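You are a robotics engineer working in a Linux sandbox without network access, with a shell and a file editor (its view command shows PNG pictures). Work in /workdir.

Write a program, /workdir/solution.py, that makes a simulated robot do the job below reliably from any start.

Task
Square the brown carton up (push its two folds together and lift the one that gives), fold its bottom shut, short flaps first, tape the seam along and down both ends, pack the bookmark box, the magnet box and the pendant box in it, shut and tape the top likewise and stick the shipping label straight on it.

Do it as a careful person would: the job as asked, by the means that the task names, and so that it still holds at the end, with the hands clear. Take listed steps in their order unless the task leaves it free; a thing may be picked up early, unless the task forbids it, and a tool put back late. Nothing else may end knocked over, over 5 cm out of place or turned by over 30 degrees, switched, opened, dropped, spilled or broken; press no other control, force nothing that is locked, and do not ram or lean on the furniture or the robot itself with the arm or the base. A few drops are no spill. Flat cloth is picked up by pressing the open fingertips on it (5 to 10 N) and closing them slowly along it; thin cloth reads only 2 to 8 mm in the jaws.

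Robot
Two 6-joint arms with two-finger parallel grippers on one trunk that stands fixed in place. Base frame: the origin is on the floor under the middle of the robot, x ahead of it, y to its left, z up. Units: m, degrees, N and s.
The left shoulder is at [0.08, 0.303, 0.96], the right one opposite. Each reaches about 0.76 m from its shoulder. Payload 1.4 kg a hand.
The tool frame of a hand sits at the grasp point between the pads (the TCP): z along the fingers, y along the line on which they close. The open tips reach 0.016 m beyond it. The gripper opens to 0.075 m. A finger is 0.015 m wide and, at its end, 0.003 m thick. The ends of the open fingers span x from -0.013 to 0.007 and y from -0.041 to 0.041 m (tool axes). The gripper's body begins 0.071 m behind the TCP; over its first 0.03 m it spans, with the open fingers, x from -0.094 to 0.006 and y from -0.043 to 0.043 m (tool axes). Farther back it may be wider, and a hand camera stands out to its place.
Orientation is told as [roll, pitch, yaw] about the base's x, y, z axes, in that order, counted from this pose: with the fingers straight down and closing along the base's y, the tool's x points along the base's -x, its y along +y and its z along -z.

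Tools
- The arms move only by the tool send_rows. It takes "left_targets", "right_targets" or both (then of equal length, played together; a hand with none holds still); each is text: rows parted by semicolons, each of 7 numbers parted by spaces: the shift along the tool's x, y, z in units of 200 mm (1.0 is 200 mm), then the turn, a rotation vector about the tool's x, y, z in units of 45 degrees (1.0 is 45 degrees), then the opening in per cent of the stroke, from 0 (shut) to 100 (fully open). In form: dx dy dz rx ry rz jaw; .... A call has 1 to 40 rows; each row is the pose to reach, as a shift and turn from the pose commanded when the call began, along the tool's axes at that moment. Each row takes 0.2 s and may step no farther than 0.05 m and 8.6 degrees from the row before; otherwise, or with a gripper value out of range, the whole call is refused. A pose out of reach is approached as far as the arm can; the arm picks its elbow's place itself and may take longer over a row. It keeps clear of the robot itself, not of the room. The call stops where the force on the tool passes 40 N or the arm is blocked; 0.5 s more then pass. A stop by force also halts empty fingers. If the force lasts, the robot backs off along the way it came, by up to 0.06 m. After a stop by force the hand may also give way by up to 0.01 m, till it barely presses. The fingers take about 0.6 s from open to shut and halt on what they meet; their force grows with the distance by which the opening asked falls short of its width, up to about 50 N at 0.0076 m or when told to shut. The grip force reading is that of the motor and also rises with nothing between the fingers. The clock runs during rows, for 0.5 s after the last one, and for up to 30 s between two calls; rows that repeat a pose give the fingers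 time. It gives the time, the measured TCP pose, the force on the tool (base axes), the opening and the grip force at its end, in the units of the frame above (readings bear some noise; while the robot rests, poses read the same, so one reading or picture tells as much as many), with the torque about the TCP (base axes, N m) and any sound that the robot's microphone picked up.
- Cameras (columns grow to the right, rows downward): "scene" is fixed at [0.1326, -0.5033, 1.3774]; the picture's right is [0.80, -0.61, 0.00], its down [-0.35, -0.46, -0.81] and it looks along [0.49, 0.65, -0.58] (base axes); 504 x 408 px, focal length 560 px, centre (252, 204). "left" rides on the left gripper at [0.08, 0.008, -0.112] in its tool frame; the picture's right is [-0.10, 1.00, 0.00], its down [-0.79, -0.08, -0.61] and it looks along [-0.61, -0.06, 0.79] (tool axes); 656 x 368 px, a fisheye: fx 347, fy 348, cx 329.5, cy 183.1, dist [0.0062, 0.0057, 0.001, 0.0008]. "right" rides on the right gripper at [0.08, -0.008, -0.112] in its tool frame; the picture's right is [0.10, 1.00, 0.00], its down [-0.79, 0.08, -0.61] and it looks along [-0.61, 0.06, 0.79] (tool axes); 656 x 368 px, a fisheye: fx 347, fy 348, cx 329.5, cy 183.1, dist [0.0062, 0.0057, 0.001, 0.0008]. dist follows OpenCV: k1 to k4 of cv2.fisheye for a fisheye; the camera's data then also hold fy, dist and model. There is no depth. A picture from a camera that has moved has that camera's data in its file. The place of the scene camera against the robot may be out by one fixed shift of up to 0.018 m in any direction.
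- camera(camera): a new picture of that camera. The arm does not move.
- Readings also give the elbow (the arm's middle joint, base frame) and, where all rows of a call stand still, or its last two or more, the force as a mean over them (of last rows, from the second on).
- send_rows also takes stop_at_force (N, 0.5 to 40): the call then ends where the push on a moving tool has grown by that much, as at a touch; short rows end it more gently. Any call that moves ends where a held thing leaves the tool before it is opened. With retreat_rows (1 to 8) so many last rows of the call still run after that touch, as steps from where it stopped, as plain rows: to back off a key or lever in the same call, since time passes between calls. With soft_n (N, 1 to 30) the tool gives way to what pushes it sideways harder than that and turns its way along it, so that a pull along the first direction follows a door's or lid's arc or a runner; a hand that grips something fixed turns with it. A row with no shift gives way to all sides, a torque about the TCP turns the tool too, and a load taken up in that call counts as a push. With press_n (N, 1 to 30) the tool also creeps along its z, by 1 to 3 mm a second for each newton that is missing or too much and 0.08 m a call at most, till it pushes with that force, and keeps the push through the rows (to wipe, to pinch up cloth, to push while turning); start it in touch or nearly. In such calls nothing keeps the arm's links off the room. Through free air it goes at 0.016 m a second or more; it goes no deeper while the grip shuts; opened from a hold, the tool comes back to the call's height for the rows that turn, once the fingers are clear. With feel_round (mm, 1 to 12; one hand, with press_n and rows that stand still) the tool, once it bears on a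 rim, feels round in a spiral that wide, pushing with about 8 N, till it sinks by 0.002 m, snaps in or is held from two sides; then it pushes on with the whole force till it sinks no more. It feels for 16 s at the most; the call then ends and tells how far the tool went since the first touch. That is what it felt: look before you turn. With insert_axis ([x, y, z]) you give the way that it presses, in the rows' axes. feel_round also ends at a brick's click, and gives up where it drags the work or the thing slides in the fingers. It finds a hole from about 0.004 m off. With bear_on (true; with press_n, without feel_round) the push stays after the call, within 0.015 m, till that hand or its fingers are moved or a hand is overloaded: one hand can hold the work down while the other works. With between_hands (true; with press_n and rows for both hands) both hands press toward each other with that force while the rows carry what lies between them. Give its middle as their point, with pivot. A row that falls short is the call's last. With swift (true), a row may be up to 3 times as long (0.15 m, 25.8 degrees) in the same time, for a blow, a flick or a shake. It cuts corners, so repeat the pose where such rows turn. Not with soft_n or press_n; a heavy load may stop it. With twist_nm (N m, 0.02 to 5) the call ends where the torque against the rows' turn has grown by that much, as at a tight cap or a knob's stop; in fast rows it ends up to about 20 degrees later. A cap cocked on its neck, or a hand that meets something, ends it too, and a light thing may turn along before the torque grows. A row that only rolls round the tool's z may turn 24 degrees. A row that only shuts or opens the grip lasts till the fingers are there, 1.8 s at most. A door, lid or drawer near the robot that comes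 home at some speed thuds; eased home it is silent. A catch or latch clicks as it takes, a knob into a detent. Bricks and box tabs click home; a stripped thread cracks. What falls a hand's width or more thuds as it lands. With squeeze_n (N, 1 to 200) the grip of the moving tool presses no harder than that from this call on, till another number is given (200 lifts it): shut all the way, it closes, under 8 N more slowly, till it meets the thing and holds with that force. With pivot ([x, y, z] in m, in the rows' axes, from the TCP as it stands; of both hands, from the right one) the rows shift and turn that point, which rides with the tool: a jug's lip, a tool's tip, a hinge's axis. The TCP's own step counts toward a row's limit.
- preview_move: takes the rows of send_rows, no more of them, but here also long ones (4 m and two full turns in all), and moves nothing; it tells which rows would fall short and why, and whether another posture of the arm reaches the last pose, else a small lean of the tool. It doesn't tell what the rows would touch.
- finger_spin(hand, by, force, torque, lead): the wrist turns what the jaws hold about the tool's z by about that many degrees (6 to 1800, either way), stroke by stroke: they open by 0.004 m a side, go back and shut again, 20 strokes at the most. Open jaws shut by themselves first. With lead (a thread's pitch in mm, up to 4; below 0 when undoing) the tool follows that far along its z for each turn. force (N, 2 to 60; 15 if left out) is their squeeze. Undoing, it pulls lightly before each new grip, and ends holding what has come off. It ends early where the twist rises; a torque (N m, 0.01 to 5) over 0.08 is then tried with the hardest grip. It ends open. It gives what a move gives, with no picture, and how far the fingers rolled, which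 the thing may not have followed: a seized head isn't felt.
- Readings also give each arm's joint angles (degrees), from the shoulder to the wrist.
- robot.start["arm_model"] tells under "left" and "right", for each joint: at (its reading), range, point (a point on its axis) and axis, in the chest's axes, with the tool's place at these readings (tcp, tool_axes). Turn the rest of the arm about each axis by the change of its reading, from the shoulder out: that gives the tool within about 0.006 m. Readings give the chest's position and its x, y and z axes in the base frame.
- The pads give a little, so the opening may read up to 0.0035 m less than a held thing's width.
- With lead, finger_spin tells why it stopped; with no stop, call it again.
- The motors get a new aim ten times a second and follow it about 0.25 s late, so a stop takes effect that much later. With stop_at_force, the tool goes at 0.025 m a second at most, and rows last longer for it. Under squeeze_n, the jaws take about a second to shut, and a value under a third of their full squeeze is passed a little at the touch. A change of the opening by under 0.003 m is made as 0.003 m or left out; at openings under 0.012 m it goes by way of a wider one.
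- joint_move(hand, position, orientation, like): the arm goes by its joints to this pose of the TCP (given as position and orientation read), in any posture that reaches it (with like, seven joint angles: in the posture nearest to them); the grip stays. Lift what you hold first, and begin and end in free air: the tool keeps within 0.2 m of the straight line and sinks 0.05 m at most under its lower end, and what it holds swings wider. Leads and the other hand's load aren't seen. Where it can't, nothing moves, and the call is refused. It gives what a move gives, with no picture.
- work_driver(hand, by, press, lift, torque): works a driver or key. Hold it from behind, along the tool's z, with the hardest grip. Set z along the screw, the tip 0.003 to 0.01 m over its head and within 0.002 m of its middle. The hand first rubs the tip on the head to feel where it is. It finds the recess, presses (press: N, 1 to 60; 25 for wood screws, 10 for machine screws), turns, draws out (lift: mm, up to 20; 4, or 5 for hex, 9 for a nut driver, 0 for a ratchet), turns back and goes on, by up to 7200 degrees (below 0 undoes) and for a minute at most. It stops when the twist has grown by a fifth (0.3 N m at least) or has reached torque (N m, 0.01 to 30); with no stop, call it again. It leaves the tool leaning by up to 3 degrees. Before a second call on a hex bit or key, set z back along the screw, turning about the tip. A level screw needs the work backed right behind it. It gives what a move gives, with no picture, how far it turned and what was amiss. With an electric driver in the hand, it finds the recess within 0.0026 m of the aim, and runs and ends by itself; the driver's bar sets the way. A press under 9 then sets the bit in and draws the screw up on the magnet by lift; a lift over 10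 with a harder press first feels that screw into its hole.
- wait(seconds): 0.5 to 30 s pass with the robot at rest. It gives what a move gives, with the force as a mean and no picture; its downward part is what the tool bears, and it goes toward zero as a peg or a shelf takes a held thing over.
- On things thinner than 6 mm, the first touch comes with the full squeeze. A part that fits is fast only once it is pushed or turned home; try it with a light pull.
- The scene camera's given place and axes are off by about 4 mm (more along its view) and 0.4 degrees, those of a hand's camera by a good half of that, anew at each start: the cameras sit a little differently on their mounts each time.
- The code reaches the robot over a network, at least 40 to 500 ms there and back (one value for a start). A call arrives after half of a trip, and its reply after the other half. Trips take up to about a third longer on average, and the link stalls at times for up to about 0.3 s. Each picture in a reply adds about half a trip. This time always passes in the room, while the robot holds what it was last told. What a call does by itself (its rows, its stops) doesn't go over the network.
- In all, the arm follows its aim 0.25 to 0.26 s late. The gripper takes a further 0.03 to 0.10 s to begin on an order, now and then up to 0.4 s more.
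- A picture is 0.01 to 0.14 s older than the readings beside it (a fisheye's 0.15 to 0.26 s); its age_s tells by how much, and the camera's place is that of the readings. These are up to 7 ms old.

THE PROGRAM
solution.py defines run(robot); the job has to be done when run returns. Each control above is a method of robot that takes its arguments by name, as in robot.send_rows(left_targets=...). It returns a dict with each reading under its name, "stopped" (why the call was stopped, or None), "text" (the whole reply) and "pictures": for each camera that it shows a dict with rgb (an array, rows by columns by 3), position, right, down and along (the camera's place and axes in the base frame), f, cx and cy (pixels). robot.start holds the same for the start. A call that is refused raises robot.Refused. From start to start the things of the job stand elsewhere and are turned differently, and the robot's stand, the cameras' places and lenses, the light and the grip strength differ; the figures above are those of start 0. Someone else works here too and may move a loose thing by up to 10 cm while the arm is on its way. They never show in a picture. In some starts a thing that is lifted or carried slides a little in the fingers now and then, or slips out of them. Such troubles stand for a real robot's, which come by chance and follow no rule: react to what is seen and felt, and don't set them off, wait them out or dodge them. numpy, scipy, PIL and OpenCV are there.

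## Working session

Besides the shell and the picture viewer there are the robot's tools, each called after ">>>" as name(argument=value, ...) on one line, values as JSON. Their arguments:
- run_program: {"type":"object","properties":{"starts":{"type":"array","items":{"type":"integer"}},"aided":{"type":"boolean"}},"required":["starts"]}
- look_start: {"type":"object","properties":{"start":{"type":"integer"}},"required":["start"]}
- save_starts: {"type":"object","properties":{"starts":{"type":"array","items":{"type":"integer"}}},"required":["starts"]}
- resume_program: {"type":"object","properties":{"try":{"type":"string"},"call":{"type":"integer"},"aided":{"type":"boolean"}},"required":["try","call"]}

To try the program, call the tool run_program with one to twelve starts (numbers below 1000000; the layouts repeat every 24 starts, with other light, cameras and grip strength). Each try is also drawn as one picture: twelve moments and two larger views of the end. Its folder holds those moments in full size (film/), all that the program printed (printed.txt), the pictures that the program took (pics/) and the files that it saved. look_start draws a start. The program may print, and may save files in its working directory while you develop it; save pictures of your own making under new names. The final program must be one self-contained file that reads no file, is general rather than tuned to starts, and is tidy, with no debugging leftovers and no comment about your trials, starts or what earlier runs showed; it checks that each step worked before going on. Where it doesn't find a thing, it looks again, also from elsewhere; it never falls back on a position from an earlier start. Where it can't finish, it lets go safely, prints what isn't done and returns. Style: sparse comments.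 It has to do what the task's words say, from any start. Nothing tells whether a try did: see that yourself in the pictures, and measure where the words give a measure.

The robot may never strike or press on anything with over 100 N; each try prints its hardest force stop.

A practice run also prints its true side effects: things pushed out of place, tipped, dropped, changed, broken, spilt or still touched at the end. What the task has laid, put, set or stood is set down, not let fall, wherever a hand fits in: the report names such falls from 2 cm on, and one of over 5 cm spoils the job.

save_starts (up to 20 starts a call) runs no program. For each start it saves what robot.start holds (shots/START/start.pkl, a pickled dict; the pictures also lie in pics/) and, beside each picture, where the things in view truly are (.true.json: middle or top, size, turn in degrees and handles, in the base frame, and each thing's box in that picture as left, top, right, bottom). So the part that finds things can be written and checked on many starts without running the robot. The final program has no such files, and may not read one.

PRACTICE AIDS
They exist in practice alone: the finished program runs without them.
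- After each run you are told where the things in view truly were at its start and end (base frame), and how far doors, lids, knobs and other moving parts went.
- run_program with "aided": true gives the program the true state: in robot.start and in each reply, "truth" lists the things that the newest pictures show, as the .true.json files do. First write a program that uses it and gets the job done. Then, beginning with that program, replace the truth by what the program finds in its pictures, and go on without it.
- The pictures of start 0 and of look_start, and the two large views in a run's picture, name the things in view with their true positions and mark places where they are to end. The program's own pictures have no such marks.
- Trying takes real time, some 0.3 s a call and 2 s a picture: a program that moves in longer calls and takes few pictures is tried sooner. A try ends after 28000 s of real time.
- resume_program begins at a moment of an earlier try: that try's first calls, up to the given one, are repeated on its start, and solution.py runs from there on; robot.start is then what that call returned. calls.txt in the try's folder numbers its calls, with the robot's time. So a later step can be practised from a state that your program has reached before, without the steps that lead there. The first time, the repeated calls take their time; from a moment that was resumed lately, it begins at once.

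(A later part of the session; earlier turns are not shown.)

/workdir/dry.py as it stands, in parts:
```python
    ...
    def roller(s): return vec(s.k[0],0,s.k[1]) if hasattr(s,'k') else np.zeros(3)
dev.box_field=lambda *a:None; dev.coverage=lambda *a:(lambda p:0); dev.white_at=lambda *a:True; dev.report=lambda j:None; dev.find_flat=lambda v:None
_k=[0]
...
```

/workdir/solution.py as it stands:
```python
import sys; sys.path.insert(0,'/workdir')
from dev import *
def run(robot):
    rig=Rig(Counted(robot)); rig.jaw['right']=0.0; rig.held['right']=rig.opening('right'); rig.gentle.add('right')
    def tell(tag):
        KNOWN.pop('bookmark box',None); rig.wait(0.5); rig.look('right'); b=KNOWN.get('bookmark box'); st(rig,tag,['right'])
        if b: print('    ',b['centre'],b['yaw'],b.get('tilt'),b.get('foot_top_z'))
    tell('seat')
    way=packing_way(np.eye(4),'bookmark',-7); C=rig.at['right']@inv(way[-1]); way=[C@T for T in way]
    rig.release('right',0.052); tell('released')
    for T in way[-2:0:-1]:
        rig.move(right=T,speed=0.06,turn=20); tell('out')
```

```bash
cd /workdir && cat src/k_boxes.py
```

```text
# ---------------------------------------------------------------- moving the boxes

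GENTLY = {"stop_at_force": 14}
PACKING_LEANS = (-7, 0, -14)
ALL_LEANS = (0, 12, -12, 24, -24, 36, 44, 50)


def box_jaw(name):
    return min(STROKE, BOXES[name][1][1] + 0.024)


def turns(name):
    return range(0, 360, 90 if name == "pendant" else 180)


def grasps(name, leans=ALL_LEANS):
    """Grasps (turn, lean, offset) of a box, the plainest first."""
    offsets = (0.0, -0.03, 0.03) if name == "bookmark" else (0.0,)
    return [(turn + twist, lean, offset) for twist in (0, -7, 7) for offset in offsets for lean in leans for turn in turns(name)]


class Boxes(Place):
    def ease(self, name, T, blocks, hand, grasp):
        """The room for a grasp; none if its kind has missed twice where the box lies."""
        if T is self.boxes.get(name) and self.misses.count((name, hand, grasp[1] > 20)) > 1:
            return -1.0
        H = T @ box_grasp(name, *grasp)
        value = self.slack(hand, [H, up(H, 0.05)], blocks, box_jaw(name))
        return value if value < 0 else min(value, room(hand, self.rig.corrected(hand, H, -1)) * 0.002)

    def graspable(self, name, T, blocks, need=0.011, leans=ALL_LEANS):
        return any(self.ease(name, T, blocks, h, grasp) > need for grasp in grasps(name, leans) for h in HANDS)

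    def packable(self, name, T, blocks, need=0.011):
        """The right hand's grasp with which a box at T can go into the carton, or None."""
        options = [(turn, lean, PACKING_OFFSET) for lean in PACKING_LEANS for turn in turns(name)]
        grasp, value = first_good(options, lambda grasp: self.ease(name, T, blocks, "right", grasp), 0.011)
        return grasp if value > need else None

    def spot_test(self, name, keep_out, suits):
        """Whether a box may be left at a place: free, suitable, and in no other box's way."""
        blocks, balls = self.blocks(name), box_balls(name)
        others = [(rival, T, self.blocks(name, rival)) for rival, T in self.boxes.items() if rival != name]
        others = [entry for entry in others if self.graspable(*entry)]

        def test(S):
            there, here = placed(S, balls), [lying(S, BOXES[name][1])]
            return (self.on_table(S[:3, 3]) > 0.04 and beside(there, blocks) > 0.02 and beside(there, keep_out) > 0.008
                    and suits(S) and all(self.graspable(rival, T, rest + here) for rival, T, rest in others))

        return test

    def carry(self, name, keep_out, suits):
        """Lift a box to the nearest place that suits; tells whether there is one."""
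        T, blocks, test = self.boxes[name], self.blocks(name), self.spot_test(name, keep_out, suits)
        ways = {}
        for need in (0.009, 0.004):
            for hand, grasp in itertools.product(HANDS, grasps(name)):
                if (hand, grasp[1]) not in ways and self.ease(name, T, blocks, hand, grasp) > need:
                    ways[hand, grasp[1]] = grasp
        spots = [self.spot(x, y, yaw) for x in np.arange(0.26, 0.62 - 0.2 * sin(self.facing), 0.025) for y in np.arange(-0.6, self.wall, 0.025)
                 for yaw in range(0, turns(name)[1], 15)]
        for S in filter(test, sorted(spots, key=lambda S: norm(S[:3, 3] - T[:3, 3]))) if ways else ():
            for ((hand, _), grasp), turn in itertools.product(ways.items(), turns(name)):
                across = self.form is not None and hand == "left" and S[1, 3] < self.station[1, 3]
                if not across and self.ease(name, S, blocks, hand, (turn, *grasp[1:])) > 0.008:
                    self.rest(other(hand))
                    if self.pick(name, hand, grasp):
                        self.set_down(hand, name, S, S @ box_grasp(name, turn, *grasp[1:]))
                    return True
        return False

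    def drag_plan(self, T, top, balls, blocks, test):
        """A hand, its pose on a thing's top, and a place close by that passes the test and that it can drag the thing to."""
        def ease(S, hand, press):
            return self.slack(hand, [S @ press, up(S @ press, 0.04)], blocks)

        ways = [(h, pressing(top, bearing, tilt, side)) for h in HANDS for tilt in (40, 55)
                for bearing in range(0, 360, 20) for side in (1, -1)]
        ways = [way for way in ways if ease(T, *way) > 0.004]
        steps = np.arange(-0.14, 0.141, 0.02)
        moves = sorted(itertools.product(steps, steps, (0, -15, 15, -30, 30)), key=lambda m: math.hypot(m[0], m[1], m[2] * 0.002))
        close = min(0.008, beside(placed(T, balls), blocks) - 0.002)
        for x, y, turn in [m for m in moves if math.hypot(m[0], m[1]) > 0.03] if ways else ():
            S = shifted(turned(T, apply(T, top), EZ, turn), (x, y, 0))
            if all(beside(placed(blend(T, S, s), balls), blocks) > close for s in (0.25, 0.5, 0.75, 1)) and test(S):
                way, value = first_good(ways, lambda way: min(ease(blend(T, S, s), *way) for s in (0, 0.5, 1)), 0.012)
                if value > 0.004:
                    return (*way, S)
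        return None

    def drag(self, T, S, presses, force):
        """Slide a thing from T to S under the fingertips, whose poses on it are given for one hand or both."""
        def way(hand):
            A, M, B = [blend(T, S, s) @ presses[hand] for s in (0, 0.5, 1)]
            pull = (B[:3, 3] - A[:3, 3]) / max(gap(A, B)[0], 0.02) * force / 2
            keys = ((A, 0), (A, pull), (M, pull), (B, pull), (B, 0))
            return [A] + [pushing(hand, H, (along - EZ * force, apply(H, TIP))) for H, along in keys]

        self.rest(*[h for h in HANDS if h not in presses])
        for h, press in presses.items():
            self.travel(h, up(T @ press, 0.04), jaw=0.0)
        self.rig.move(speed=0.04, turn=15, hold=1, **{h: way(h) for h in presses})
        st(self.rig, "drag")  # DEBUG
        self.rig.move(speed=0.06, **{h: [up(S @ press, z) for z in (0, 0.04)] for h, press in presses.items()})

    def nudge_box(self, name, keep_out, suits):
        """Drag a box that no grasp can take; tells whether there is a place for it."""
        T, top = self.boxes[name], EZ * BOXES[name][1][2]
        plan = self.drag_plan(T, top, box_balls(name), self.blocks(name), self.spot_test(name, keep_out, suits))
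        if plan and self.locate(name, plan[0], T @ plan[1]):
            self.drag(self.boxes[name], plan[2], {plan[0]: plan[1]}, 6)
            self.boxes[name] = plan[2]
            self.locate(name, plan[0], plan[2] @ plan[1])
        return plan is not None

    def topple(self, name, middle, normal, keys, standing, landing):
        """Push over a thing that stands on its edge, by way of keys (ahead, up) from its middle; returns about where it lies."""
        blocks = self.blocks(name)

        def way(side, hand, bearing, tilt, face):
            R = pressing(middle, bearing, tilt, face)[:3, :3]
            return [tip_at(middle - side * normal * s + EZ * z, R) for s, z in keys]

        def score(option):
            poses = way(*option)
            return min(landing(option[0]), self.slack(option[1], poses, blocks), self.slack(option[1], poses[:2], standing))

        option, value = first_good(list(itertools.product((1, -1), ("right", "left"), range(0, 360, 30), (10, 35, 55), (1, -1))), score, 0.01)
        print("   tipping", option, value)  # DEBUG
        if value < -0.02:
            raise Failed(f"the {name} stands on its edge out of reach")
        hand, poses = option[1], way(*option)
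        self.rest(other(hand))
        self.travel(hand, poses[0], jaw=0.0)
        self.rig.move(speed=0.04, **{hand: poses[1:]})
        return vec(*apply(poses[-2], TIP)[:2], TABLE + 0.03)

    def refind_box(self, name, near):
        """Find a box that has fallen, and lay it flat if it stands on its side."""
        size, blocks = on_side(name), self.blocks(name)
        reach, height = size[1] / 2 + 0.025, size[2] - 0.008
        keys = ((-reach, height + 0.05), (-reach, height), (reach, height), (reach, height + 0.05))
        for _ in range(3):
            T, standing = self.hunt(lambda views: find_fallen(views, name), name + " box", near)
            self.boxes[name] = T
            if not standing:
                return

            def landing(side):
                fallen = placed(T @ pose(-side * EY * 0.045), box_balls(name))
                return min(beside(fallen, blocks), self.on_table(fallen))

            near = self.topple(name, T[:3, 3], T[:3, 1], keys, [lying(T, size)], landing)
        raise Failed(f"the {name} box stays on its side")

    def locate(self, name, hand, H):
        """Look at a box again; tells whether it still lies about where it was."""
        old, size = self.boxes[name], BOXES[name][1]
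        new = self.inspect(lambda views, near=None: find_box(views, name, near), old[:3, 3], name + " box", hand, H,
                           old[:3, 3] + EZ * size[2], box_jaw(name))
        turn = wrap(heading(new[:3, 0]) - heading(old[:3, 0]), turns(name)[1])
        self.boxes[name] = flat_pose(*new[:2, 3], heading(old[:3, 0]) + turn)
        return norm(new[:3, 3] - old[:3, 3]) < 0.015 and abs(turn) < 9

    def sidestep(self, name, hand, H):
        """How far the box lies to the side of a leaning grasp, as the hand sees it in that posture."""
        B, (colour, size) = self.boxes[name], BOXES[name]
        T = tip_at(apply(B, EZ * size[2] / 2), H[:3, :3], (-0.02, 0, 0.085))
        if self.slack(hand, [T], self.blocks(), box_jaw(name), self.partner(hand)) < 0.006:
            return 0.0
        self.travel(hand, T, jaw=box_jaw(name))
        view = self.snapshot(hand)
        cover = coverage(view, box_field(view, colour, B), 2)
        value, step = highest((cover(apply(B, size * CORNERS) + H[:3, 1] * s), s) for s in np.arange(-0.02, 0.021, 0.002))
        print("      sidestep", value, step)  # DEBUG
        return step * (value > 50)

    def pick(self, name, hand, grasp):
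        rig = self.rig
        if not self.locate(name, hand, self.boxes[name] @ box_grasp(name, *grasp)):
            return False
        H = self.boxes[name] @ box_grasp(name, *grasp)
        if self.ease(name, self.boxes[name], self.blocks(name), hand, grasp) < 0.002:
            return False
        if grasp[1] > 20:
            H = up(H @ pose(EY * self.sidestep(name, hand, H)), -0.003)
        self.travel(hand, up(H, 0.05), jaw=box_jaw(name))
        for T in (H, up(H, -0.014)):
            stop = rig.move(speed=0.05, hold=1, options=GENTLY, **{hand: T})
            st(rig, f"pick {name} {grasp}", [hand])  # DEBUG
            if stop or rig.at[hand][2, 3] > T[2, 3] + 0.008:
                break
            width = rig.grip(hand, 10)
            if abs(width - BOXES[name][1][1]) < 0.006:
                self.load[hand] = placed(inv(box_grasp(name, *grasp)), box_balls(name))
                self.carried, self.misses = (hand, name, self.boxes.pop(name), T), []
                rig.move(speed=0.06, hold=1, **{hand: up(H, 0.04)})
                return True
            rig.release(hand, box_jaw(name))
            if width > 0.01:
                break
        self.misses.append((name, hand, grasp[1] > 20))
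        rig.move(jaw=box_jaw(name), **{hand: up(H, 0.06)})
        return False

    def set_down(self, hand, name, place, H):
        rig = self.rig
        self.travel(hand, up(H, 0.04))
        rig.move(speed=0.05, hold=1, options=GENTLY, **{hand: H})
        rig.release(hand, box_jaw(name))
        self.load[hand], self.carried, self.boxes[name] = None, None, place
        rig.move(**{hand: up(H, 0.06)})

    def clear_table(self, keep_out):
        """Move the boxes that lie in the way, or that the carton would hide, to where they can be fetched later."""
        standing = Block(up(self.station, OPEN.height / 2), OPEN.half + 0.008)

        def improve(name):
            T, now, later = self.boxes[name], self.blocks(name), self.blocks(name, "carton") + [standing]
            if beside(placed(T, box_balls(name)), keep_out) > 0 and self.graspable(name, T, later, 0.008):
                return False
            return (self.carry(name, keep_out, lambda S: S[1, 3] < self.station[1, 3] and self.packable(name, S, later))
                    or self.carry(name, keep_out + [self.staging()], lambda S: self.graspable(name, S, later))
                    or self.carry(name, keep_out, lambda S: self.graspable(name, S, later))
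                    or self.nudge_box(name, keep_out, lambda S: self.graspable(name, S, later))
                    or not self.graspable(name, T, now, 0.004) and self.nudge_box(name, [], lambda S: self.graspable(name, S, now)))

        for _ in range(10):
            if not any(map(improve, list(self.boxes))):
                break

    def staging(self):
        """Where the left hand passes boxes to the right one."""
        return Block(self.station @ pose((-0.2, -0.06, 0)), (0.1, 0.11, 0.05))

    def make_way(self, name):
        """Move a box that lies beside the named one or where that is to be passed on."""
        zones = [self.staging(), lying(self.boxes[name], BOXES[name][1] + 0.08)]
        for rival, T in list(self.boxes.items()):
            if rival != name and beside(placed(T, box_balls(rival)), zones) < 0:
                blocks = self.blocks(rival, name)
                if any(self.carry(rival, some, lambda S: self.graspable(rival, S, blocks)) for some in (zones, zones[:1])
                       if beside(placed(T, box_balls(rival)), some) < 0):
                    return True
        return False

    def fetch(self, name):
        """Get a box into the right hand, by way of the table if need be; returns the grasp."""
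        views, stuck = [], 0
        for _ in range(14):
            T, blocks = self.boxes[name], self.blocks(name)
            grasp = self.packable(name, T, blocks, 0.004)

            def handy(S):
                return self.graspable(name, S, blocks, leans=ALL_LEANS[:3])

            if grasp:
                self.rest("left")
                if self.pick(name, "right", grasp):
                    return grasp
            elif not (self.carry(name, [], lambda S: self.packable(name, S, blocks)) or self.make_way(name)
                      or not handy(T) and (self.carry(name, [], handy) or self.nudge_box(name, [], handy))
                      or not self.graspable(name, T, blocks) and self.nudge_box(name, [], lambda S: self.graspable(name, S, blocks))):
                stuck, self.misses = stuck + 1, []
                if stuck > 2:
                    break
                hand = HANDS[int(T[1, 3] < self.station[1, 3])]
                self.rest(other(hand))
                views += self.view_from(hand, T[:3, 3], avoid=views)
                self.boxes[name] = self.hunt(lambda views: find_box(views, name, T[:3, 3], 0.2), name + " box", T[:3, 3], views)
                self.allow_for(name, 0.03)
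        raise Failed(f"the {name} box cannot be taken")

    def lies_inside(self, name):
        middle, views = apply(self.carton, (0, 0, 0.05)), []
        for _ in range(2):
            views += self.view_from("right", middle, (0.3, 0.36), (72, 90), avoid=views, show=apply(self.carton, INSIDE))
            if views and box_area(views[-1], name, self.carton) > 0.17:
                return True
        return False

    def pack(self, name):
        rig = self.rig
        for attempt in range(4):
            if name not in self.boxes:
                break
            self.rest("left")
            self.measure("right")
            lean = self.fetch(name)[1]
            way = packing_way(self.carton, name, lean)
            self.travel("right", way[0])
            view, held = self.snapshot("right"), inv(box_grasp(name, 0, lean, PACKING_OFFSET))
            print("      held offset", held_offset(view, name, rig.at["right"] @ held))  # DEBUG
            if not attempt and abs(held_offset(view, name, rig.at["right"] @ held)) > 0.024:
                self.set_down(*self.carried)
                continue
            try:
                stop = rig.move(right=way[1:], speed=0.05, turn=20, hold=1, options=GENTLY)
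            except Slipped:
                stop = None
            st(rig, "seat", ["right"]); rig.look("right")  # DEBUG
            out = [T for T in way[::-1] if T[2, 3] > rig.at["right"][2, 3] + 0.005] or way[:1]
            if stop and rig.at["right"][2, 3] > way[-1][2, 3] + 0.012:
                rig.move(right=out, speed=0.06, turn=20)
                self.set_down(*self.carried)
            else:
                rig.release("right", BOXES[name][1][1] + 0.007)
                self.load["right"], self.carried = None, None
                rig.move(right=out, speed=0.06, turn=20)
        if name in self.boxes or not self.lies_inside(name):
            raise Failed(f"the {name} box does not go in")
```

```bash
cd /workdir && sed -i "s/^dev.box_field=lambda \*a:None;/dev.held_offset=lambda *a:0; dev.box_field=lambda *a:None;/" dry.py && time python3 dry.py 8 11 && cat go.sh && ./go.sh && cat solution.py && cat sum.sh
```

```text
 8 cpu 39 sim 862 calls 352 ok D (411 -150 -76)  (1, 0, 30, 0) 0.014260607845905098 [0. 0. 0.]
11 cpu 34 sim 864 calls 352 ok D (435 -125 -90)  (-1, 0, 30, 0) 0.03547578922172511 [0. 0. 0.]
#!/bin/bash
# go.sh [rundir tag [upto]]
cd /workdir
if [ -z "$1" ]; then A=""; else R=$(basename $(ls -d runs/$1_* | head -1)); [ -n "$4" ] && R=$1_start$4; A=",('$R','$2'),${3:-99}"; python3 -c "
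import sys; sys.path.insert(0,'/workdir')
from dev import *
print('$R call',pickle.load(open('/workdir/runs/$R/state_$2.pkl','rb'))[0])"; fi
cat > solution.py <<E
import sys; sys.path.insert(0,'/workdir')
from dev import *
def run(robot):
    devrun(robot$A)
E
import sys; sys.path.insert(0,'/workdir')
from dev import *
def run(robot):
    devrun(robot)
#!/bin/bash
# sum.sh RUN : notable events per start
for d in /workdir/runs/$1_*; do echo "## $(basename $d) $(grep '^==' $d/log.txt | awk '{printf "%s ",$6-p; p=$6}')"; awk '/^-- /{s=$2} /SLIPPED|Failed|Error|passed its|blocked|seems moved|holder|taped False|tipping|righting|thud|out of reach/{print "  "s": "$0}' $d/log.txt | sed 's/  */ /g' | cut -c1-${W:-130} | head -${T:-8}; done
real	0m39.477s
user	1m11.060s
sys	0m2.286s
```

>>> run_program(starts=[128,131,121], aided=true)

```text
start 128: the program ran to its end; ended at 1269 s after 606 calls; force stops 0; side effects: none; picture: runs/127_start128/film.png
truly, at the start (base frame, m): brown carton middle [0.376, -0.109, 0.742], turned -71.0 degrees; bookmark box middle [0.515, 0.172, 0.751], turned -111.0 degrees; brown carton inside top [0.333, -0.123, 0.818], turned -71.0 degrees; magnet box middle [0.349, 0.135, 0.755], turned 18.0 degrees; pendant box middle [0.585, -0.11, 0.757], turned -163.0 degrees; shipping label middle [0.641, 0.085, 0.815], turned -63.0 degrees; brown carton front bottom flap middle [0.292, -0.138, 0.742], turned to 0.0 degrees (shut 90.0, open 0.0); brown carton left bottom flap middle [0.284, -0.103, 0.748], turned to 0.0 degrees (shut 90.0, open 0.0); brown carton left wall middle [0.364, -0.075, 0.748], turned to 2.0 degrees (shut 90.0, open 0.0); brown carton back wall middle [0.425, -0.25, 0.751], turned to 178.0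 degrees (shut 90.0, open 0.0); brown carton back bottom flap middle [0.341, -0.279, 0.751], turned to 0.0 degrees (shut 90.0, open 0.0); brown carton right bottom flap middle [0.356, -0.311, 0.744], turned to -0.0 degrees (shut 90.0, open 0.0); brown carton front top flap middle [0.46, -0.079, 0.742], turned to 0.0 degrees (shut 90.0, open 0.0); brown carton left top flap middle [0.444, -0.048, 0.748], turned to 0.0 degrees (shut 90.0, open 0.0); brown carton back top flap middle [0.509, -0.221, 0.751], turned to 0.0 degrees (shut 90.0, open 0.0); label feeder middle [0.664, 0.097, 0.777], turned -63.0 degrees
truly, at the end (base frame, m): brown carton middle [0.475, -0.179, 0.792], turned -84.0 degrees; shipping label middle [0.377, -0.194, 0.845], turned -171.0 degrees; brown carton right top flap middle [0.405, -0.263, 0.839], turned to 90.0 degrees (shut 90.0, open 0.0); brown carton back top flap middle [0.36, -0.197, 0.843], turned to 90.3 degrees (shut 90.0, open 0.0); brown carton front top flap middle [0.437, -0.183, 0.843], turned to 90.2 degrees (shut 90.0, open 0.0); brown carton right wall middle [0.411, -0.301, 0.792], turned to 88.0 degrees (shut 90.0, open 0.0); brown carton back wall middle [0.323, -0.201, 0.792], turned to 92.0 degrees (shut 90.0, open 0.0); brown carton left top flap middle [0.392, -0.116, 0.837], turned to 93.6 degrees (shut 90.0, open 0.0); brown carton left wall middle [0.386, -0.079, 0.792], turned to 88.0 degrees (shut 90.0, open 0.0); red tape gun middle [0.519, -0.521, 0.769], turned -6.0 degrees; label feeder middle [0.664, 0.097, 0.777], turned -63.0 degrees
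truly, parts that move: brown carton front bottom flap turns from 90 (shut) to 0 (open) degrees: 0 at the start, -1.5 to 90.3 on the way, 90 at the end; brown carton left bottom flap turns from 90 (shut) to 0 (open) degrees: 0 at the start, 0 to 152.8 on the way, 89.7 at the end; brown carton left wall turns from 90 (shut) to 0 (open) degrees: 2 at the start, 2 to 135 on the way, 88 at the end; brown carton back wall turns from 90 (shut) to 0 (open) degrees: 178 at the start, 45 to 178 on the way, 92 at the end; brown carton back bottom flap turns from 90 (shut) to 0 (open) degrees: 0 at the start, -1.5 to 90.3 on the way, 90 at the end; brown carton right bottom flap turns from 90 (shut) to 0 (open) degrees: -0 at the start, -0 to 143.3 on the way, 89.7 at the end; brown carton front top flap turns from 90 (shut) to 0 (open) degrees: 0 at the start, 0 to 90.3 on the way, 90.2 at the end; brown carton left top flap turns from 90 (shut) to 0 (open) degrees: 0 at the start, 0 to 153.9 on the way, 93.6 at the end

start 131: the program ran to its end; ended at 1210 s after 681 calls; force stops 0; side effects: none; picture: runs/127_start131/film.png
truly, at the start (base frame, m): brown carton middle [0.435, -0.055, 0.742], turned -90.0 degrees; bookmark box middle [0.45, 0.175, 0.751], turned -93.0 degrees; brown carton inside top [0.39, -0.055, 0.818], turned -90.0 degrees; magnet box middle [0.344, 0.24, 0.755], turned 9.0 degrees; pendant box middle [0.613, -0.103, 0.757], turned 92.0 degrees; shipping label middle [0.585, 0.16, 0.815], turned -90.0 degrees; brown carton front bottom flap middle [0.346, -0.055, 0.742], turned to 0.0 degrees (shut 90.0, open 0.0); brown carton left bottom flap middle [0.35, -0.02, 0.748], turned to 0.0 degrees (shut 90.0, open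 0.0); brown carton back bottom flap middle [0.346, -0.205, 0.751], turned to 0.0 degrees (shut 90.0, open 0.0); brown carton left wall middle [0.435, -0.02, 0.748], turned to 2.0 degrees (shut 90.0, open 0.0); brown carton back wall middle [0.435, -0.205, 0.751], turned to 178.0 degrees (shut 90.0, open 0.0); brown carton front top flap middle [0.524, -0.055, 0.742], turned to 0.0 degrees (shut 90.0, open 0.0); brown carton left top flap middle [0.52, -0.02, 0.748], turned to 0.0 degrees (shut 90.0, open 0.0); brown carton back top flap middle [0.524, -0.205, 0.751], turned to 0.0 degrees (shut 90.0, open 0.0); label feeder middle [0.611, 0.16, 0.777], turned -90.0 degrees; red tape gun middle [0.484, -0.466, 0.769], turned 2.0 degrees
truly, at the end (base frame, m): brown carton middle [0.524, -0.129, 0.792], turned -93.0 degrees; shipping label middle [0.418, -0.127, 0.845], turned 178.0 degrees; brown carton right top flap middle [0.443, -0.202, 0.839], turned to 90.0 degrees (shut 90.0, open 0.0); brown carton back top flap middle [0.409, -0.129, 0.843], turned to 90.3 degrees (shut 90.0, open 0.0); brown carton right wall middle [0.442, -0.24, 0.792], turned to 87.7 degrees (shut 90.0, open 0.0); brown carton front top flap middle [0.486, -0.127, 0.843], turned to 90.3 degrees (shut 90.0, open 0.0); brown carton back wall middle [0.371, -0.127, 0.792], turned to 92.3 degrees (shut 90.0, open 0.0); brown carton left top flap middle [0.453, -0.055, 0.835], turned to 95.8 degrees (shut 90.0, open 0.0); red tape gun middle [0.486, -0.466, 0.769], turned 2.0 degrees; brown carton left wall middle [0.453, -0.017, 0.792], turned to 87.7 degrees (shut 90.0, open 0.0); label feeder middle [0.611, 0.16, 0.777], turned -90.0 degrees
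truly, parts that move: brown carton front bottom flap turns from 90 (shut) to 0 (open) degrees: 0 at the start, 0 to 90.4 on the way, 90 at the end; brown carton left bottom flap turns from 90 (shut) to 0 (open) degrees: 0 at the start, 0 to 156.6 on the way, 89.7 at the end; brown carton back bottom flap turns from 90 (shut) to 0 (open) degrees: 0 at the start, 0 to 90.3 on the way, 90 at the end; brown carton left wall turns from 90 (shut) to 0 (open) degrees: 2 at the start, 2 to 135 on the way, 87.7 at the end; brown carton back wall turns from 90 (shut) to 0 (open) degrees: 178 at the start, 45 to 178 on the way, 92.3 at the end; brown carton front top flap turns from 90 (shut) to 0 (open) degrees: 0 at the start, -0.5 to 90.4 on the way, 90.3 at the end; brown carton left top flap turns from 90 (shut) to 0 (open) degrees: 0 at the start, 0 to 157.4 on the way, 95.8 at the end; brown carton back top flap turns from 90 (shut) to 0 (open) degrees: 0 at the start, 0 to 90.3 on the way, 90.3 at the end

start 121: the program ran to its end; ended at 1148 s after 606 calls; force stops 0; side effects: none; picture: runs/127_start121/film.png
truly, at the start (base frame, m): brown carton middle [0.359, -0.075, 0.742], turned -83.0 degrees; bookmark box middle [0.398, 0.344, 0.751], turned 74.0 degrees; brown carton inside top [0.315, -0.081, 0.818], turned -83.0 degrees; magnet box middle [0.403, 0.149, 0.755], turned -177.0 degrees; pendant box middle [0.579, -0.071, 0.757], turned 59.0 degrees; shipping label middle [0.54, 0.128, 0.815], turned -110.0 degrees; brown carton left bottom flap middle [0.27, -0.051, 0.748], turned to 0.0 degrees (shut 90.0, open 0.0); brown carton left wall middle [0.354, -0.04, 0.748], turned to 2.0 degrees (shut 90.0, open 0.0); brown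 carton front bottom flap middle [0.271, -0.087, 0.742], turned to 0.0 degrees (shut 90.0, open 0.0); brown carton back wall middle [0.378, -0.224, 0.751], turned to 178.0 degrees (shut 90.0, open 0.0); brown carton back bottom flap middle [0.29, -0.235, 0.751], turned to 0.0 degrees (shut 90.0, open 0.0); brown carton left top flap middle [0.439, -0.03, 0.748], turned to 0.0 degrees (shut 90.0, open 0.0); brown carton front top flap middle [0.447, -0.064, 0.742], turned to 0.0 degrees (shut 90.0, open 0.0); brown carton right bottom flap middle [0.298, -0.27, 0.744], turned to -0.0 degrees (shut 90.0, open 0.0); brown carton right wall middle [0.383, -0.259, 0.744], turned to 2.0 degrees (shut 90.0, open 0.0); brown carton back top flap middle [0.466, -0.212, 0.751], turned to 0.0 degrees (shut 90.0, open 0.0)
truly, at the end (base frame, m): brown carton middle [0.501, -0.132, 0.792], turned -86.0 degrees; shipping label middle [0.393, -0.143, 0.845], turned -175.0 degrees; brown carton right top flap middle [0.429, -0.212, 0.838], turned to 91.0 degrees (shut 90.0, open 0.0); brown carton back top flap middle [0.386, -0.142, 0.843], turned to 90.4 degrees (shut 90.0, open 0.0); brown carton right wall middle [0.432, -0.25, 0.792], turned to 89.3 degrees (shut 90.0, open 0.0); brown carton front top flap middle [0.463, -0.135, 0.843], turned to 90.3 degrees (shut 90.0, open 0.0); brown carton back wall middle [0.348, -0.145, 0.792], turned to 90.7 degrees (shut 90.0, open 0.0); brown carton left top flap middle [0.419, -0.065, 0.837], turned to 93.6 degrees (shut 90.0, open 0.0); red tape gun middle [0.439, -0.445, 0.769], turned -9.0 degrees; brown carton left wall middle [0.416, -0.027, 0.792], turned to 89.3 degrees (shut 90.0, open 0.0); label feeder middle [0.564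, 0.119, 0.777], turned -110.0 degrees
truly, parts that move: brown carton left bottom flap turns from 90 (shut) to 0 (open) degrees: 0 at the start, 0 to 155.5 on the way, 89.7 at the end; brown carton left wall turns from 90 (shut) to 0 (open) degrees: 2 at the start, 2 to 135 on the way, 89.3 at the end; brown carton front bottom flap turns from 90 (shut) to 0 (open) degrees: 0 at the start, 0 to 90.6 on the way, 90.4 at the end; brown carton back wall turns from 90 (shut) to 0 (open) degrees: 178 at the start, 45 to 178 on the way, 90.7 at the end; brown carton back bottom flap turns from 90 (shut) to 0 (open) degrees: 0 at the start, 0 to 90.5 on the way, 90 at the end; brown carton left top flap turns from 90 (shut) to 0 (open) degrees: 0 at the start, 0 to 154 on the way, 93.6 at the end; brown carton front top flap turns from 90 (shut) to 0 (open) degrees: 0 at the start, -0.2 to 90.4 on the way, 90.3 at the end; brown carton right bottom flap turns from 90 (shut) to 0 (open) degrees: -0 at the start, -0 to 152 on the way, 89.8 at the end
```

```bash
cd /workdir; ./sum.sh 127; for s in 121 128 131; do echo "# $s"; grep -E "held offset|pick |Not done|not done" runs/127_start$s/log.txt | sed 's/  */ /g' | cut -c1-110; tail -n 2 runs/127_start$s/log.txt | cut -c1-200; done; python3 build.py; wc solution.py
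```

```text
## 127_start121 64 40 59 22 50 55 47 35 37 32 56 61 16 30 2 
 2: seems moved (0.03912541821452919, 0.4969493944053425)
 11: taped False kb=90 kt=90 fb=90 ft=90 lb=90 lt=94 lW=89 rb=90 rt=91
## 127_start128 64 41 55 22 50 56 47 36 34 21 54 59 16 49 2 
## 127_start131 64 40 52 22 97 56 47 36 34 73 56 55 16 31 2 
 4: holder right [0.005 0.004]
 9: !#462 {'heard': 'thud', 'stopped in row 8 (right hand)': 'the held thing left the tool; the commanded pose is now the measured
 9: SLIPPED the right hand has lost its load pendant [ 0.621 -0.107 1.013]
# 121
[#91 158s] pick pendant (90, 36, 0.0) | r p=[ 0.577 -0.065 0.768] e=[ 0. -2. 1.] F=[0.6 0.5 1. ] o=75.0
[#347 636s] pick bookmark (0, 0, 0.0) | l p=[0.393 0.353 0.764] e=[-1. -1. 0.] F=[0.1 0. 1.2] o=69.0
[#359 662s] pick bookmark (180, 0, 0.012) | r p=[0.275 0.113 0.766] e=[ 0. -1. 2.] F=[ 0.3 -0.3 0.6] o=69.4
 held offset -0.0010000000000000842
[#384 711s] pick magnet (180, 24, 0.0) | l p=[0.399 0.158 0.768] e=[-0. 1. 1.] F=[-1.2 0.9 0.2] o=74.8
[#396 736s] pick magnet (180, -14, 0.012) | r p=[0.418 0.12 0.773] e=[ 1. -2. 3.] F=[-0.1 0.7 0.9] o=75.0
 held offset -0.0020000000000000573
[#418 784s] pick pendant (90, -7, 0.012) | r p=[ 0.334 -0.385 0.793] e=[0. 0. 0.] F=[-1.6 0.4 2.1] o=74.6
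[#428 796s] pick pendant (90, -7, 0.012) | r p=[ 0.271 -0.368 0.769] e=[ 1. -2. -0.] F=[-0.2 0.2 1. ] o=74.6
 held offset 0.01099999999999995
   cpu 0
== 14 done at call 606, 1148 s
# 128
[#91 167s] pick pendant (180, 24, 0.0) | r p=[ 0.579 -0.084 0.769] e=[-1. 1. 2.] F=[-0.8 0. 1.4] o=74.2
[#344 682s] pick bookmark (180, 50, 0.0) | r p=[0.501 0.188 0.765] e=[ 2. -1. 4.] F=[ 0. -0.6 0.4] o=69.1
[#347 692s] pick bookmark (180, 50, 0.0) | r p=[0.5 0.189 0.75 ] e=[1. 0. 3.] F=[-2.8 -2.3 1.5] o=69.4
[#358 728s] pick bookmark (0, -7, 0.012) | r p=[ 0.588 -0.211 0.767] e=[-1. -1. 2.] F=[-0.1 -0.2 1.1] o=69.4
 held offset 0.0029999999999999194
[#380 779s] pick magnet (180, 0, 0.0) | l p=[0.335 0.151 0.77 ] e=[0. 1. 2.] F=[-0.4 -0.2 1.8] o=74.9
[#392 806s] pick magnet (0, -14, 0.012) | r p=[0.33 0.161 0.775] e=[ 1. -1. 5.] F=[ 0.1 -0.1 0.4] o=74.9
 held offset 0.0019999999999999324
[#413 855s] pick pendant (90, -7, 0.012) | r p=[ 0.387 -0.44 0.769] e=[-0. 1. -1.] F=[-0.1 -0.1 0.7] o=74.9
 held offset 0.01099999999999995
   cpu 0
== 14 done at call 606, 1268 s
# 131
[#91 136s] pick bookmark (180, 36, 0.0) | r p=[0.439 0.17 0.765] e=[-0. -0. 2.] F=[-1.8 -2.3 0.6] o=68.6
[#387 650s] pick bookmark (0, 0, 0.012) | r p=[ 0.303 -0.391 0.766] e=[-0. 1. 2.] F=[-0.3 0.5 1.1] o=68.6
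[#390 660s] pick bookmark (0, 0, 0.012) | r p=[ 0.303 -0.391 0.755] e=[-0. 0. 5.] F=[ 0.5 0.3 12. ] o=68.6
[#401 678s] pick bookmark (0, 0, 0.012) | r p=[ 0.368 -0.324 0.765] e=[ 0. -0. 1.] F=[-0.4 -0.2 0.2] o=69.2
 held offset 0.0029999999999999194
[#423 721s] pick magnet (180, 0, 0.0) | l p=[0.334 0.239 0.768] e=[-1. 0. 0.] F=[-0.2 -1. -0.1] o=74.9
[#435 744s] pick magnet (0, -14, 0.012) | r p=[0.301 0.181 0.772] e=[-2. -1. 1.] F=[-2. -2.6 1.1] o=74.4
 held offset -6.938893903907228e-17
[#459 794s] pick pendant (263, 44, 0.0) | r p=[ 0.604 -0.109 0.769] e=[-0. -0. 3.] F=[-0.7 -0.1 1.3] o=74.9
[#496 850s] pick pendant (180, 50, 0.0) | r p=[ 0.628 -0.099 0.766] e=[-2. 1. 1.] F=[-2.7 -0.1 0.5] o=74.9
[#508 882s] pick pendant (270, -7, 0.012) | r p=[0.443 0.07 0.771] e=[-2. 0. 2.] F=[0.1 0.2 0.6] o=74.9
 held offset 0.012999999999999953
   cpu 0
== 14 done at call 681, 1210 s
unused []
undefined []
  local unused way {'hand'}
2884 lines; longest 143
  2884  18256 143730 solution.py
```

```bash
cd /workdir && cp solution.py real_128.py && cp -r src src_ctx25 && grep -nE "DEBUG|open\(|pickle|import dev|sys\.path|truth" solution.py; python3 -c "import solution; print('ok')"; grep -n "print(" solution.py
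```

```text
2662:            if self.form is OPEN and self.feels_open():
2679:    def feels_open(self):
ok
1393:def footprint(C, hand, T):
2323:                + [footprint(C, h, before_fold(C, h, 0.008)) for h in HANDS]
2332:                keep_out += [Block(way @ pose(FLAT_BULK[0]), FLAT_BULK[1])] + [footprint(way, h, way @ presses[h]) for h in HANDS]
2880:        print(f"Stopped: {reason}. Not done: {', '.join(name for name, _ in steps)}.")
2884:            print(f"The hands are not clear: {reason}.")
```

>>> run_program(starts=[133,134,135,136,137,138,139,140,141,142,143,144])

```text
start 133: the program ran to its end; ended at 1097 s after 519 calls; force stops 0; side effects: none; picture: runs/128_start133/film.png
truly, at the start (base frame, m): bookmark box middle [0.469, 0.026, 0.751], turned 7.0 degrees; brown carton inside top [0.374, -0.162, 0.818], turned -98.0 degrees; magnet box middle [0.397, 0.139, 0.755], turned 37.0 degrees; pendant box middle [0.674, -0.015, 0.757], turned -102.0 degrees; shipping label middle [0.595, 0.138, 0.815], turned -93.0 degrees; brown carton front bottom flap middle [0.33, -0.156, 0.742], turned to 0.0 degrees (shut 90.0, open 0.0); brown carton back bottom flap middle [0.31, -0.305, 0.751], turned to 0.0 degrees (shut 90.0, open 0.0); brown carton left bottom flap middle [0.339, -0.122, 0.748], turned to 0.0 degrees (shut 90.0, open 0.0); brown carton back wall middle [0.398, -0.317, 0.751], turned to 178.0 degrees (shut 90.0, open 0.0); brown carton left wall middle [0.423, -0.133, 0.748], turned to 2.0 degrees (shut 90.0, open 0.0); brown carton front top flap middle [0.506, -0.18, 0.742], turned to 0.0 degrees (shut 90.0, open 0.0); brown carton left top flap middle [0.507, -0.145, 0.748], turned to 0.0 degrees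 (shut 90.0, open 0.0); brown carton back top flap middle [0.486, -0.329, 0.751], turned to 0.0 degrees (shut 90.0, open 0.0); red tape gun middle [0.525, -0.495, 0.769], turned 4.0 degrees; label feeder middle [0.621, 0.136, 0.777], turned -93.0 degrees
truly, at the end (base frame, m): brown carton middle [0.518, -0.159, 0.792], turned -94.0 degrees; shipping label middle [0.41, -0.16, 0.845], turned 177.0 degrees; brown carton right top flap middle [0.434, -0.229, 0.839], turned to 90.0 degrees (shut 90.0, open 0.0); brown carton back top flap middle [0.402, -0.156, 0.843], turned to 90.3 degrees (shut 90.0, open 0.0); brown carton right wall middle [0.432, -0.268, 0.792], turned to 87.7 degrees (shut 90.0, open 0.0); brown carton front top flap middle [0.479, -0.156, 0.843], turned to 90.1 degrees (shut 90.0, open 0.0); brown carton back wall middle [0.364, -0.153, 0.792], turned to 92.3 degrees (shut 90.0, open 0.0); brown carton left top flap middle [0.448, -0.083, 0.838], turned to 92.3 degrees (shut 90.0, open 0.0); brown carton left wall middle [0.449, -0.045, 0.792], turned to 87.7 degrees (shut 90.0, open 0.0); label feeder middle [0.621, 0.136, 0.777], turned -93.0 degrees; red tape gun middle [0.529, -0.497, 0.769], turned 4.0 degrees
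truly, parts that move: brown carton front bottom flap turns from 90 (shut) to 0 (open) degrees: 0 at the start, 0 to 90.5 on the way, 90 at the end; brown carton back bottom flap turns from 90 (shut) to 0 (open) degrees: 0 at the start, 0 to 90.2 on the way, 90 at the end; brown carton left bottom flap turns from 90 (shut) to 0 (open) degrees: 0 at the start, 0 to 155.6 on the way, 89.7 at the end; brown carton back wall turns from 90 (shut) to 0 (open) degrees: 178 at the start, 45 to 178 on the way, 92.3 at the end; brown carton left wall turns from 90 (shut) to 0 (open) degrees: 2 at the start, 2 to 135 on the way, 87.7 at the end; brown carton front top flap turns from 90 (shut) to 0 (open) degrees: 0 at the start, -0.1 to 90.1 on the way, 90.1 at the end; brown carton left top flap turns from 90 (shut) to 0 (open) degrees: 0 at the start, 0 to 151.9 on the way, 92.3 at the end; brown carton back top flap turns from 90 (shut) to 0 (open) degrees: 0 at the start, 0 to 90.3 on the way, 90.3 at the end

start 134: the program ran to its end; ended at 1115 s after 515 calls; force stops 0; side effects: none; picture: runs/128_start134/film.png
truly, at the start (base frame, m): brown carton middle [0.395, -0.093, 0.742], turned -96.0 degrees; bookmark box middle [0.389, 0.255, 0.751], turned -167.0 degrees; brown carton inside top [0.35, -0.088, 0.818], turned -96.0 degrees; magnet box middle [0.371, 0.095, 0.755], turned -91.0 degrees; pendant box middle [0.568, -0.226, 0.757], turned 36.0 degrees; shipping label middle [0.558, 0.091, 0.815], turned -113.0 degrees; brown carton back wall middle [0.379, -0.242, 0.751], turned to 178.0 degrees (shut 90.0, open 0.0); brown carton back bottom flap middle [0.291, -0.233, 0.751], turned to 0.0 degrees (shut 90.0, open 0.0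); brown carton right wall middle [0.375, -0.277, 0.744], turned to 2.0 degrees (shut 90.0, open 0.0); brown carton right bottom flap middle [0.291, -0.268, 0.744], turned to -0.0 degrees (shut 90.0, open 0.0); brown carton back top flap middle [0.468, -0.251, 0.751], turned to 0.0 degrees (shut 90.0, open 0.0); brown carton left bottom flap middle [0.314, -0.049, 0.748], turned to 0.0 degrees (shut 90.0, open 0.0); brown carton front bottom flap middle [0.306, -0.084, 0.742], turned to 0.0 degrees (shut 90.0, open 0.0); brown carton right top flap middle [0.46, -0.286, 0.744], turned to -0.0 degrees (shut 90.0, open 0.0); brown carton left wall middle [0.398, -0.058, 0.748], turned to 2.0 degrees (shut 90.0, open 0.0); brown carton front top flap middle [0.483, -0.102, 0.742], turned to 0.0 degrees (shut 90.0, open 0.0)
truly, at the end (base frame, m): brown carton middle [0.508, -0.125, 0.792], turned -90.0 degrees; shipping label middle [0.406, -0.131, 0.845], turned -178.0 degrees; brown carton right top flap middle [0.43, -0.201, 0.839], turned to 90.0 degrees (shut 90.0, open 0.0); brown carton back top flap middle [0.393, -0.13, 0.843], turned to 90.3 degrees (shut 90.0, open 0.0); brown carton right wall middle [0.432, -0.239, 0.792], turned to 87.9 degrees (shut 90.0, open 0.0); brown carton front top flap middle [0.47, -0.125, 0.843], turned to 90.2 degrees (shut 90.0, open 0.0); brown carton back wall middle [0.355, -0.13, 0.792], turned to 92.1 degrees (shut 90.0, open 0.0); brown carton left top flap middle [0.433, -0.054, 0.837], turned to 93.8 degrees (shut 90.0, open 0.0); red tape gun middle [0.461, -0.476, 0.769], turned 11.0 degrees; brown carton left wall middle [0.431, -0.016, 0.792], turned to 87.9 degrees (shut 90.0, open 0.0); label feeder middle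 [0.581, 0.081, 0.777], turned -113.0 degrees
truly, parts that move: brown carton back wall turns from 90 (shut) to 0 (open) degrees: 178 at the start, 45 to 178 on the way, 92.1 at the end; brown carton back bottom flap turns from 90 (shut) to 0 (open) degrees: 0 at the start, 0 to 90.3 on the way, 90 at the end; brown carton right wall turns from 90 (shut) to 0 (open) degrees: 2 at the start, 2 to 92.5 on the way, 87.9 at the end; brown carton right bottom flap turns from 90 (shut) to 0 (open) degrees: -0 at the start, -0 to 146.6 on the way, 89.7 at the end; brown carton back top flap turns from 90 (shut) to 0 (open) degrees: 0 at the start, 0 to 90.3 on the way, 90.3 at the end; brown carton left bottom flap turns from 90 (shut) to 0 (open) degrees: 0 at the start, 0 to 153.8 on the way, 89.7 at the end; brown carton front bottom flap turns from 90 (shut) to 0 (open) degrees: 0 at the start, 0 to 90.4 on the way, 90 at the end; brown carton right top flap turns from 90 (shut) to 0 (open) degrees: -0 at the start, -0 to 144.6 on the way, 90 at the end

start 135: the program ran to its end; ended at 1245 s after 534 calls; force stops 0; side effects: none; picture: runs/128_start135/film.png
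truly, at the start (base frame, m): brown carton middle [0.369, -0.097, 0.742], turned -69.0 degrees; bookmark box middle [0.422, 0.183, 0.751], turned -93.0 degrees; brown carton inside top [0.328, -0.113, 0.818], turned -69.0 degrees; magnet box middle [0.28, 0.183, 0.755], turned 173.0 degrees; pendant box middle [0.547, 0.006, 0.757], turned 54.0 degrees; shipping label middle [0.525, 0.185, 0.815], turned -85.0 degrees; brown carton left bottom flap middle [0.277, -0.095, 0.748], turned to 0.0 degrees (shut 90.0, open 0.0); brown carton left wall middle [0.357, -0.065, 0.748], turned to 2.0 degrees (shut 90.0, open 0.0); brown carton front bottom flap middle [0.286, -0.129, 0.742], turned to 0.0 degrees (shut 90.0, open 0.0); brown carton left top flap middle [0.436, -0.034, 0.748], turned to 0.0 degrees (shut 90.0, open 0.0); brown carton front top flap middle [0.452, -0.066, 0.742], turned to 0.0 degrees (shut 90.0, open 0.0); brown carton back bottom flap middle [0.339, -0.269, 0.751], turned to 0.0 degrees (shut 90.0, open 0.0); brown carton back wall middle [0.422, -0.238, 0.751], turned to 178.0 degrees (shut 90.0, open 0.0); brown carton right bottom flap middle [0.356, -0.301, 0.744], turned to -0.0 degrees (shut 90.0, open 0.0); brown carton right wall middle [0.435, -0.271, 0.744], turned to 2.0 degrees (shut 90.0, open 0.0); brown carton back top flap middle [0.505, -0.206, 0.751], turned to 0.0 degrees (shut 90.0, open 0.0)
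truly, at the end (base frame, m): brown carton middle [0.505, -0.138, 0.792], turned -91.0 degrees; shipping label middle [0.397, -0.147, 0.845], turned -179.0 degrees; brown carton right top flap middle [0.426, -0.214, 0.839], turned to 90.0 degrees (shut 90.0, open 0.0); brown carton back top flap middle [0.389, -0.143, 0.843], turned to 90.3 degrees (shut 90.0, open 0.0); brown carton right wall middle [0.427, -0.252, 0.792], turned to 87.5 degrees (shut 90.0, open 0.0); brown carton front top flap middle [0.467, -0.137, 0.843], turned to 90.2 degrees (shut 90.0, open 0.0); brown carton back wall middle [0.351, -0.142, 0.792], turned to 92.5 degrees (shut 90.0, open 0.0); brown carton left top flap middle [0.43, -0.066, 0.836], turned to 95.1 degrees (shut 90.0, open 0.0); label feeder middle [0.55, 0.188, 0.777], turned -85.0 degrees; red tape gun middle [0.447, -0.437, 0.769], turned -6.0 degrees; brown carton left wall middle [0.429, -0.028, 0.792], turned to 87.5 degrees (shut 90.0, open 0.0)
truly, parts that move: brown carton left bottom flap turns from 90 (shut) to 0 (open) degrees: 0 at the start, 0 to 155.3 on the way, 89.7 at the end; brown carton left wall turns from 90 (shut) to 0 (open) degrees: 2 at the start, 2 to 135 on the way, 87.5 at the end; brown carton front bottom flap turns from 90 (shut) to 0 (open) degrees: 0 at the start, 0 to 90.4 on the way, 90 at the end; brown carton left top flap turns from 90 (shut) to 0 (open) degrees: 0 at the start, 0 to 156.4 on the way, 95.1 at the end; brown carton front top flap turns from 90 (shut) to 0 (open) degrees: 0 at the start, -0.2 to 90.3 on the way, 90.2 at the end; brown carton back bottom flap turns from 90 (shut) to 0 (open) degrees: 0 at the start, 0 to 90.2 on the way, 90 at the end; brown carton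 back wall turns from 90 (shut) to 0 (open) degrees: 178 at the start, 45 to 178 on the way, 92.5 at the end; brown carton right bottom flap turns from 90 (shut) to 0 (open) degrees: -0 at the start, -0 to 146.9 on the way, 89.7 at the end

start 136: the program ran to its end; ended at 1206 s after 550 calls; force stops 0; side effects: none; picture: runs/128_start136/film.png
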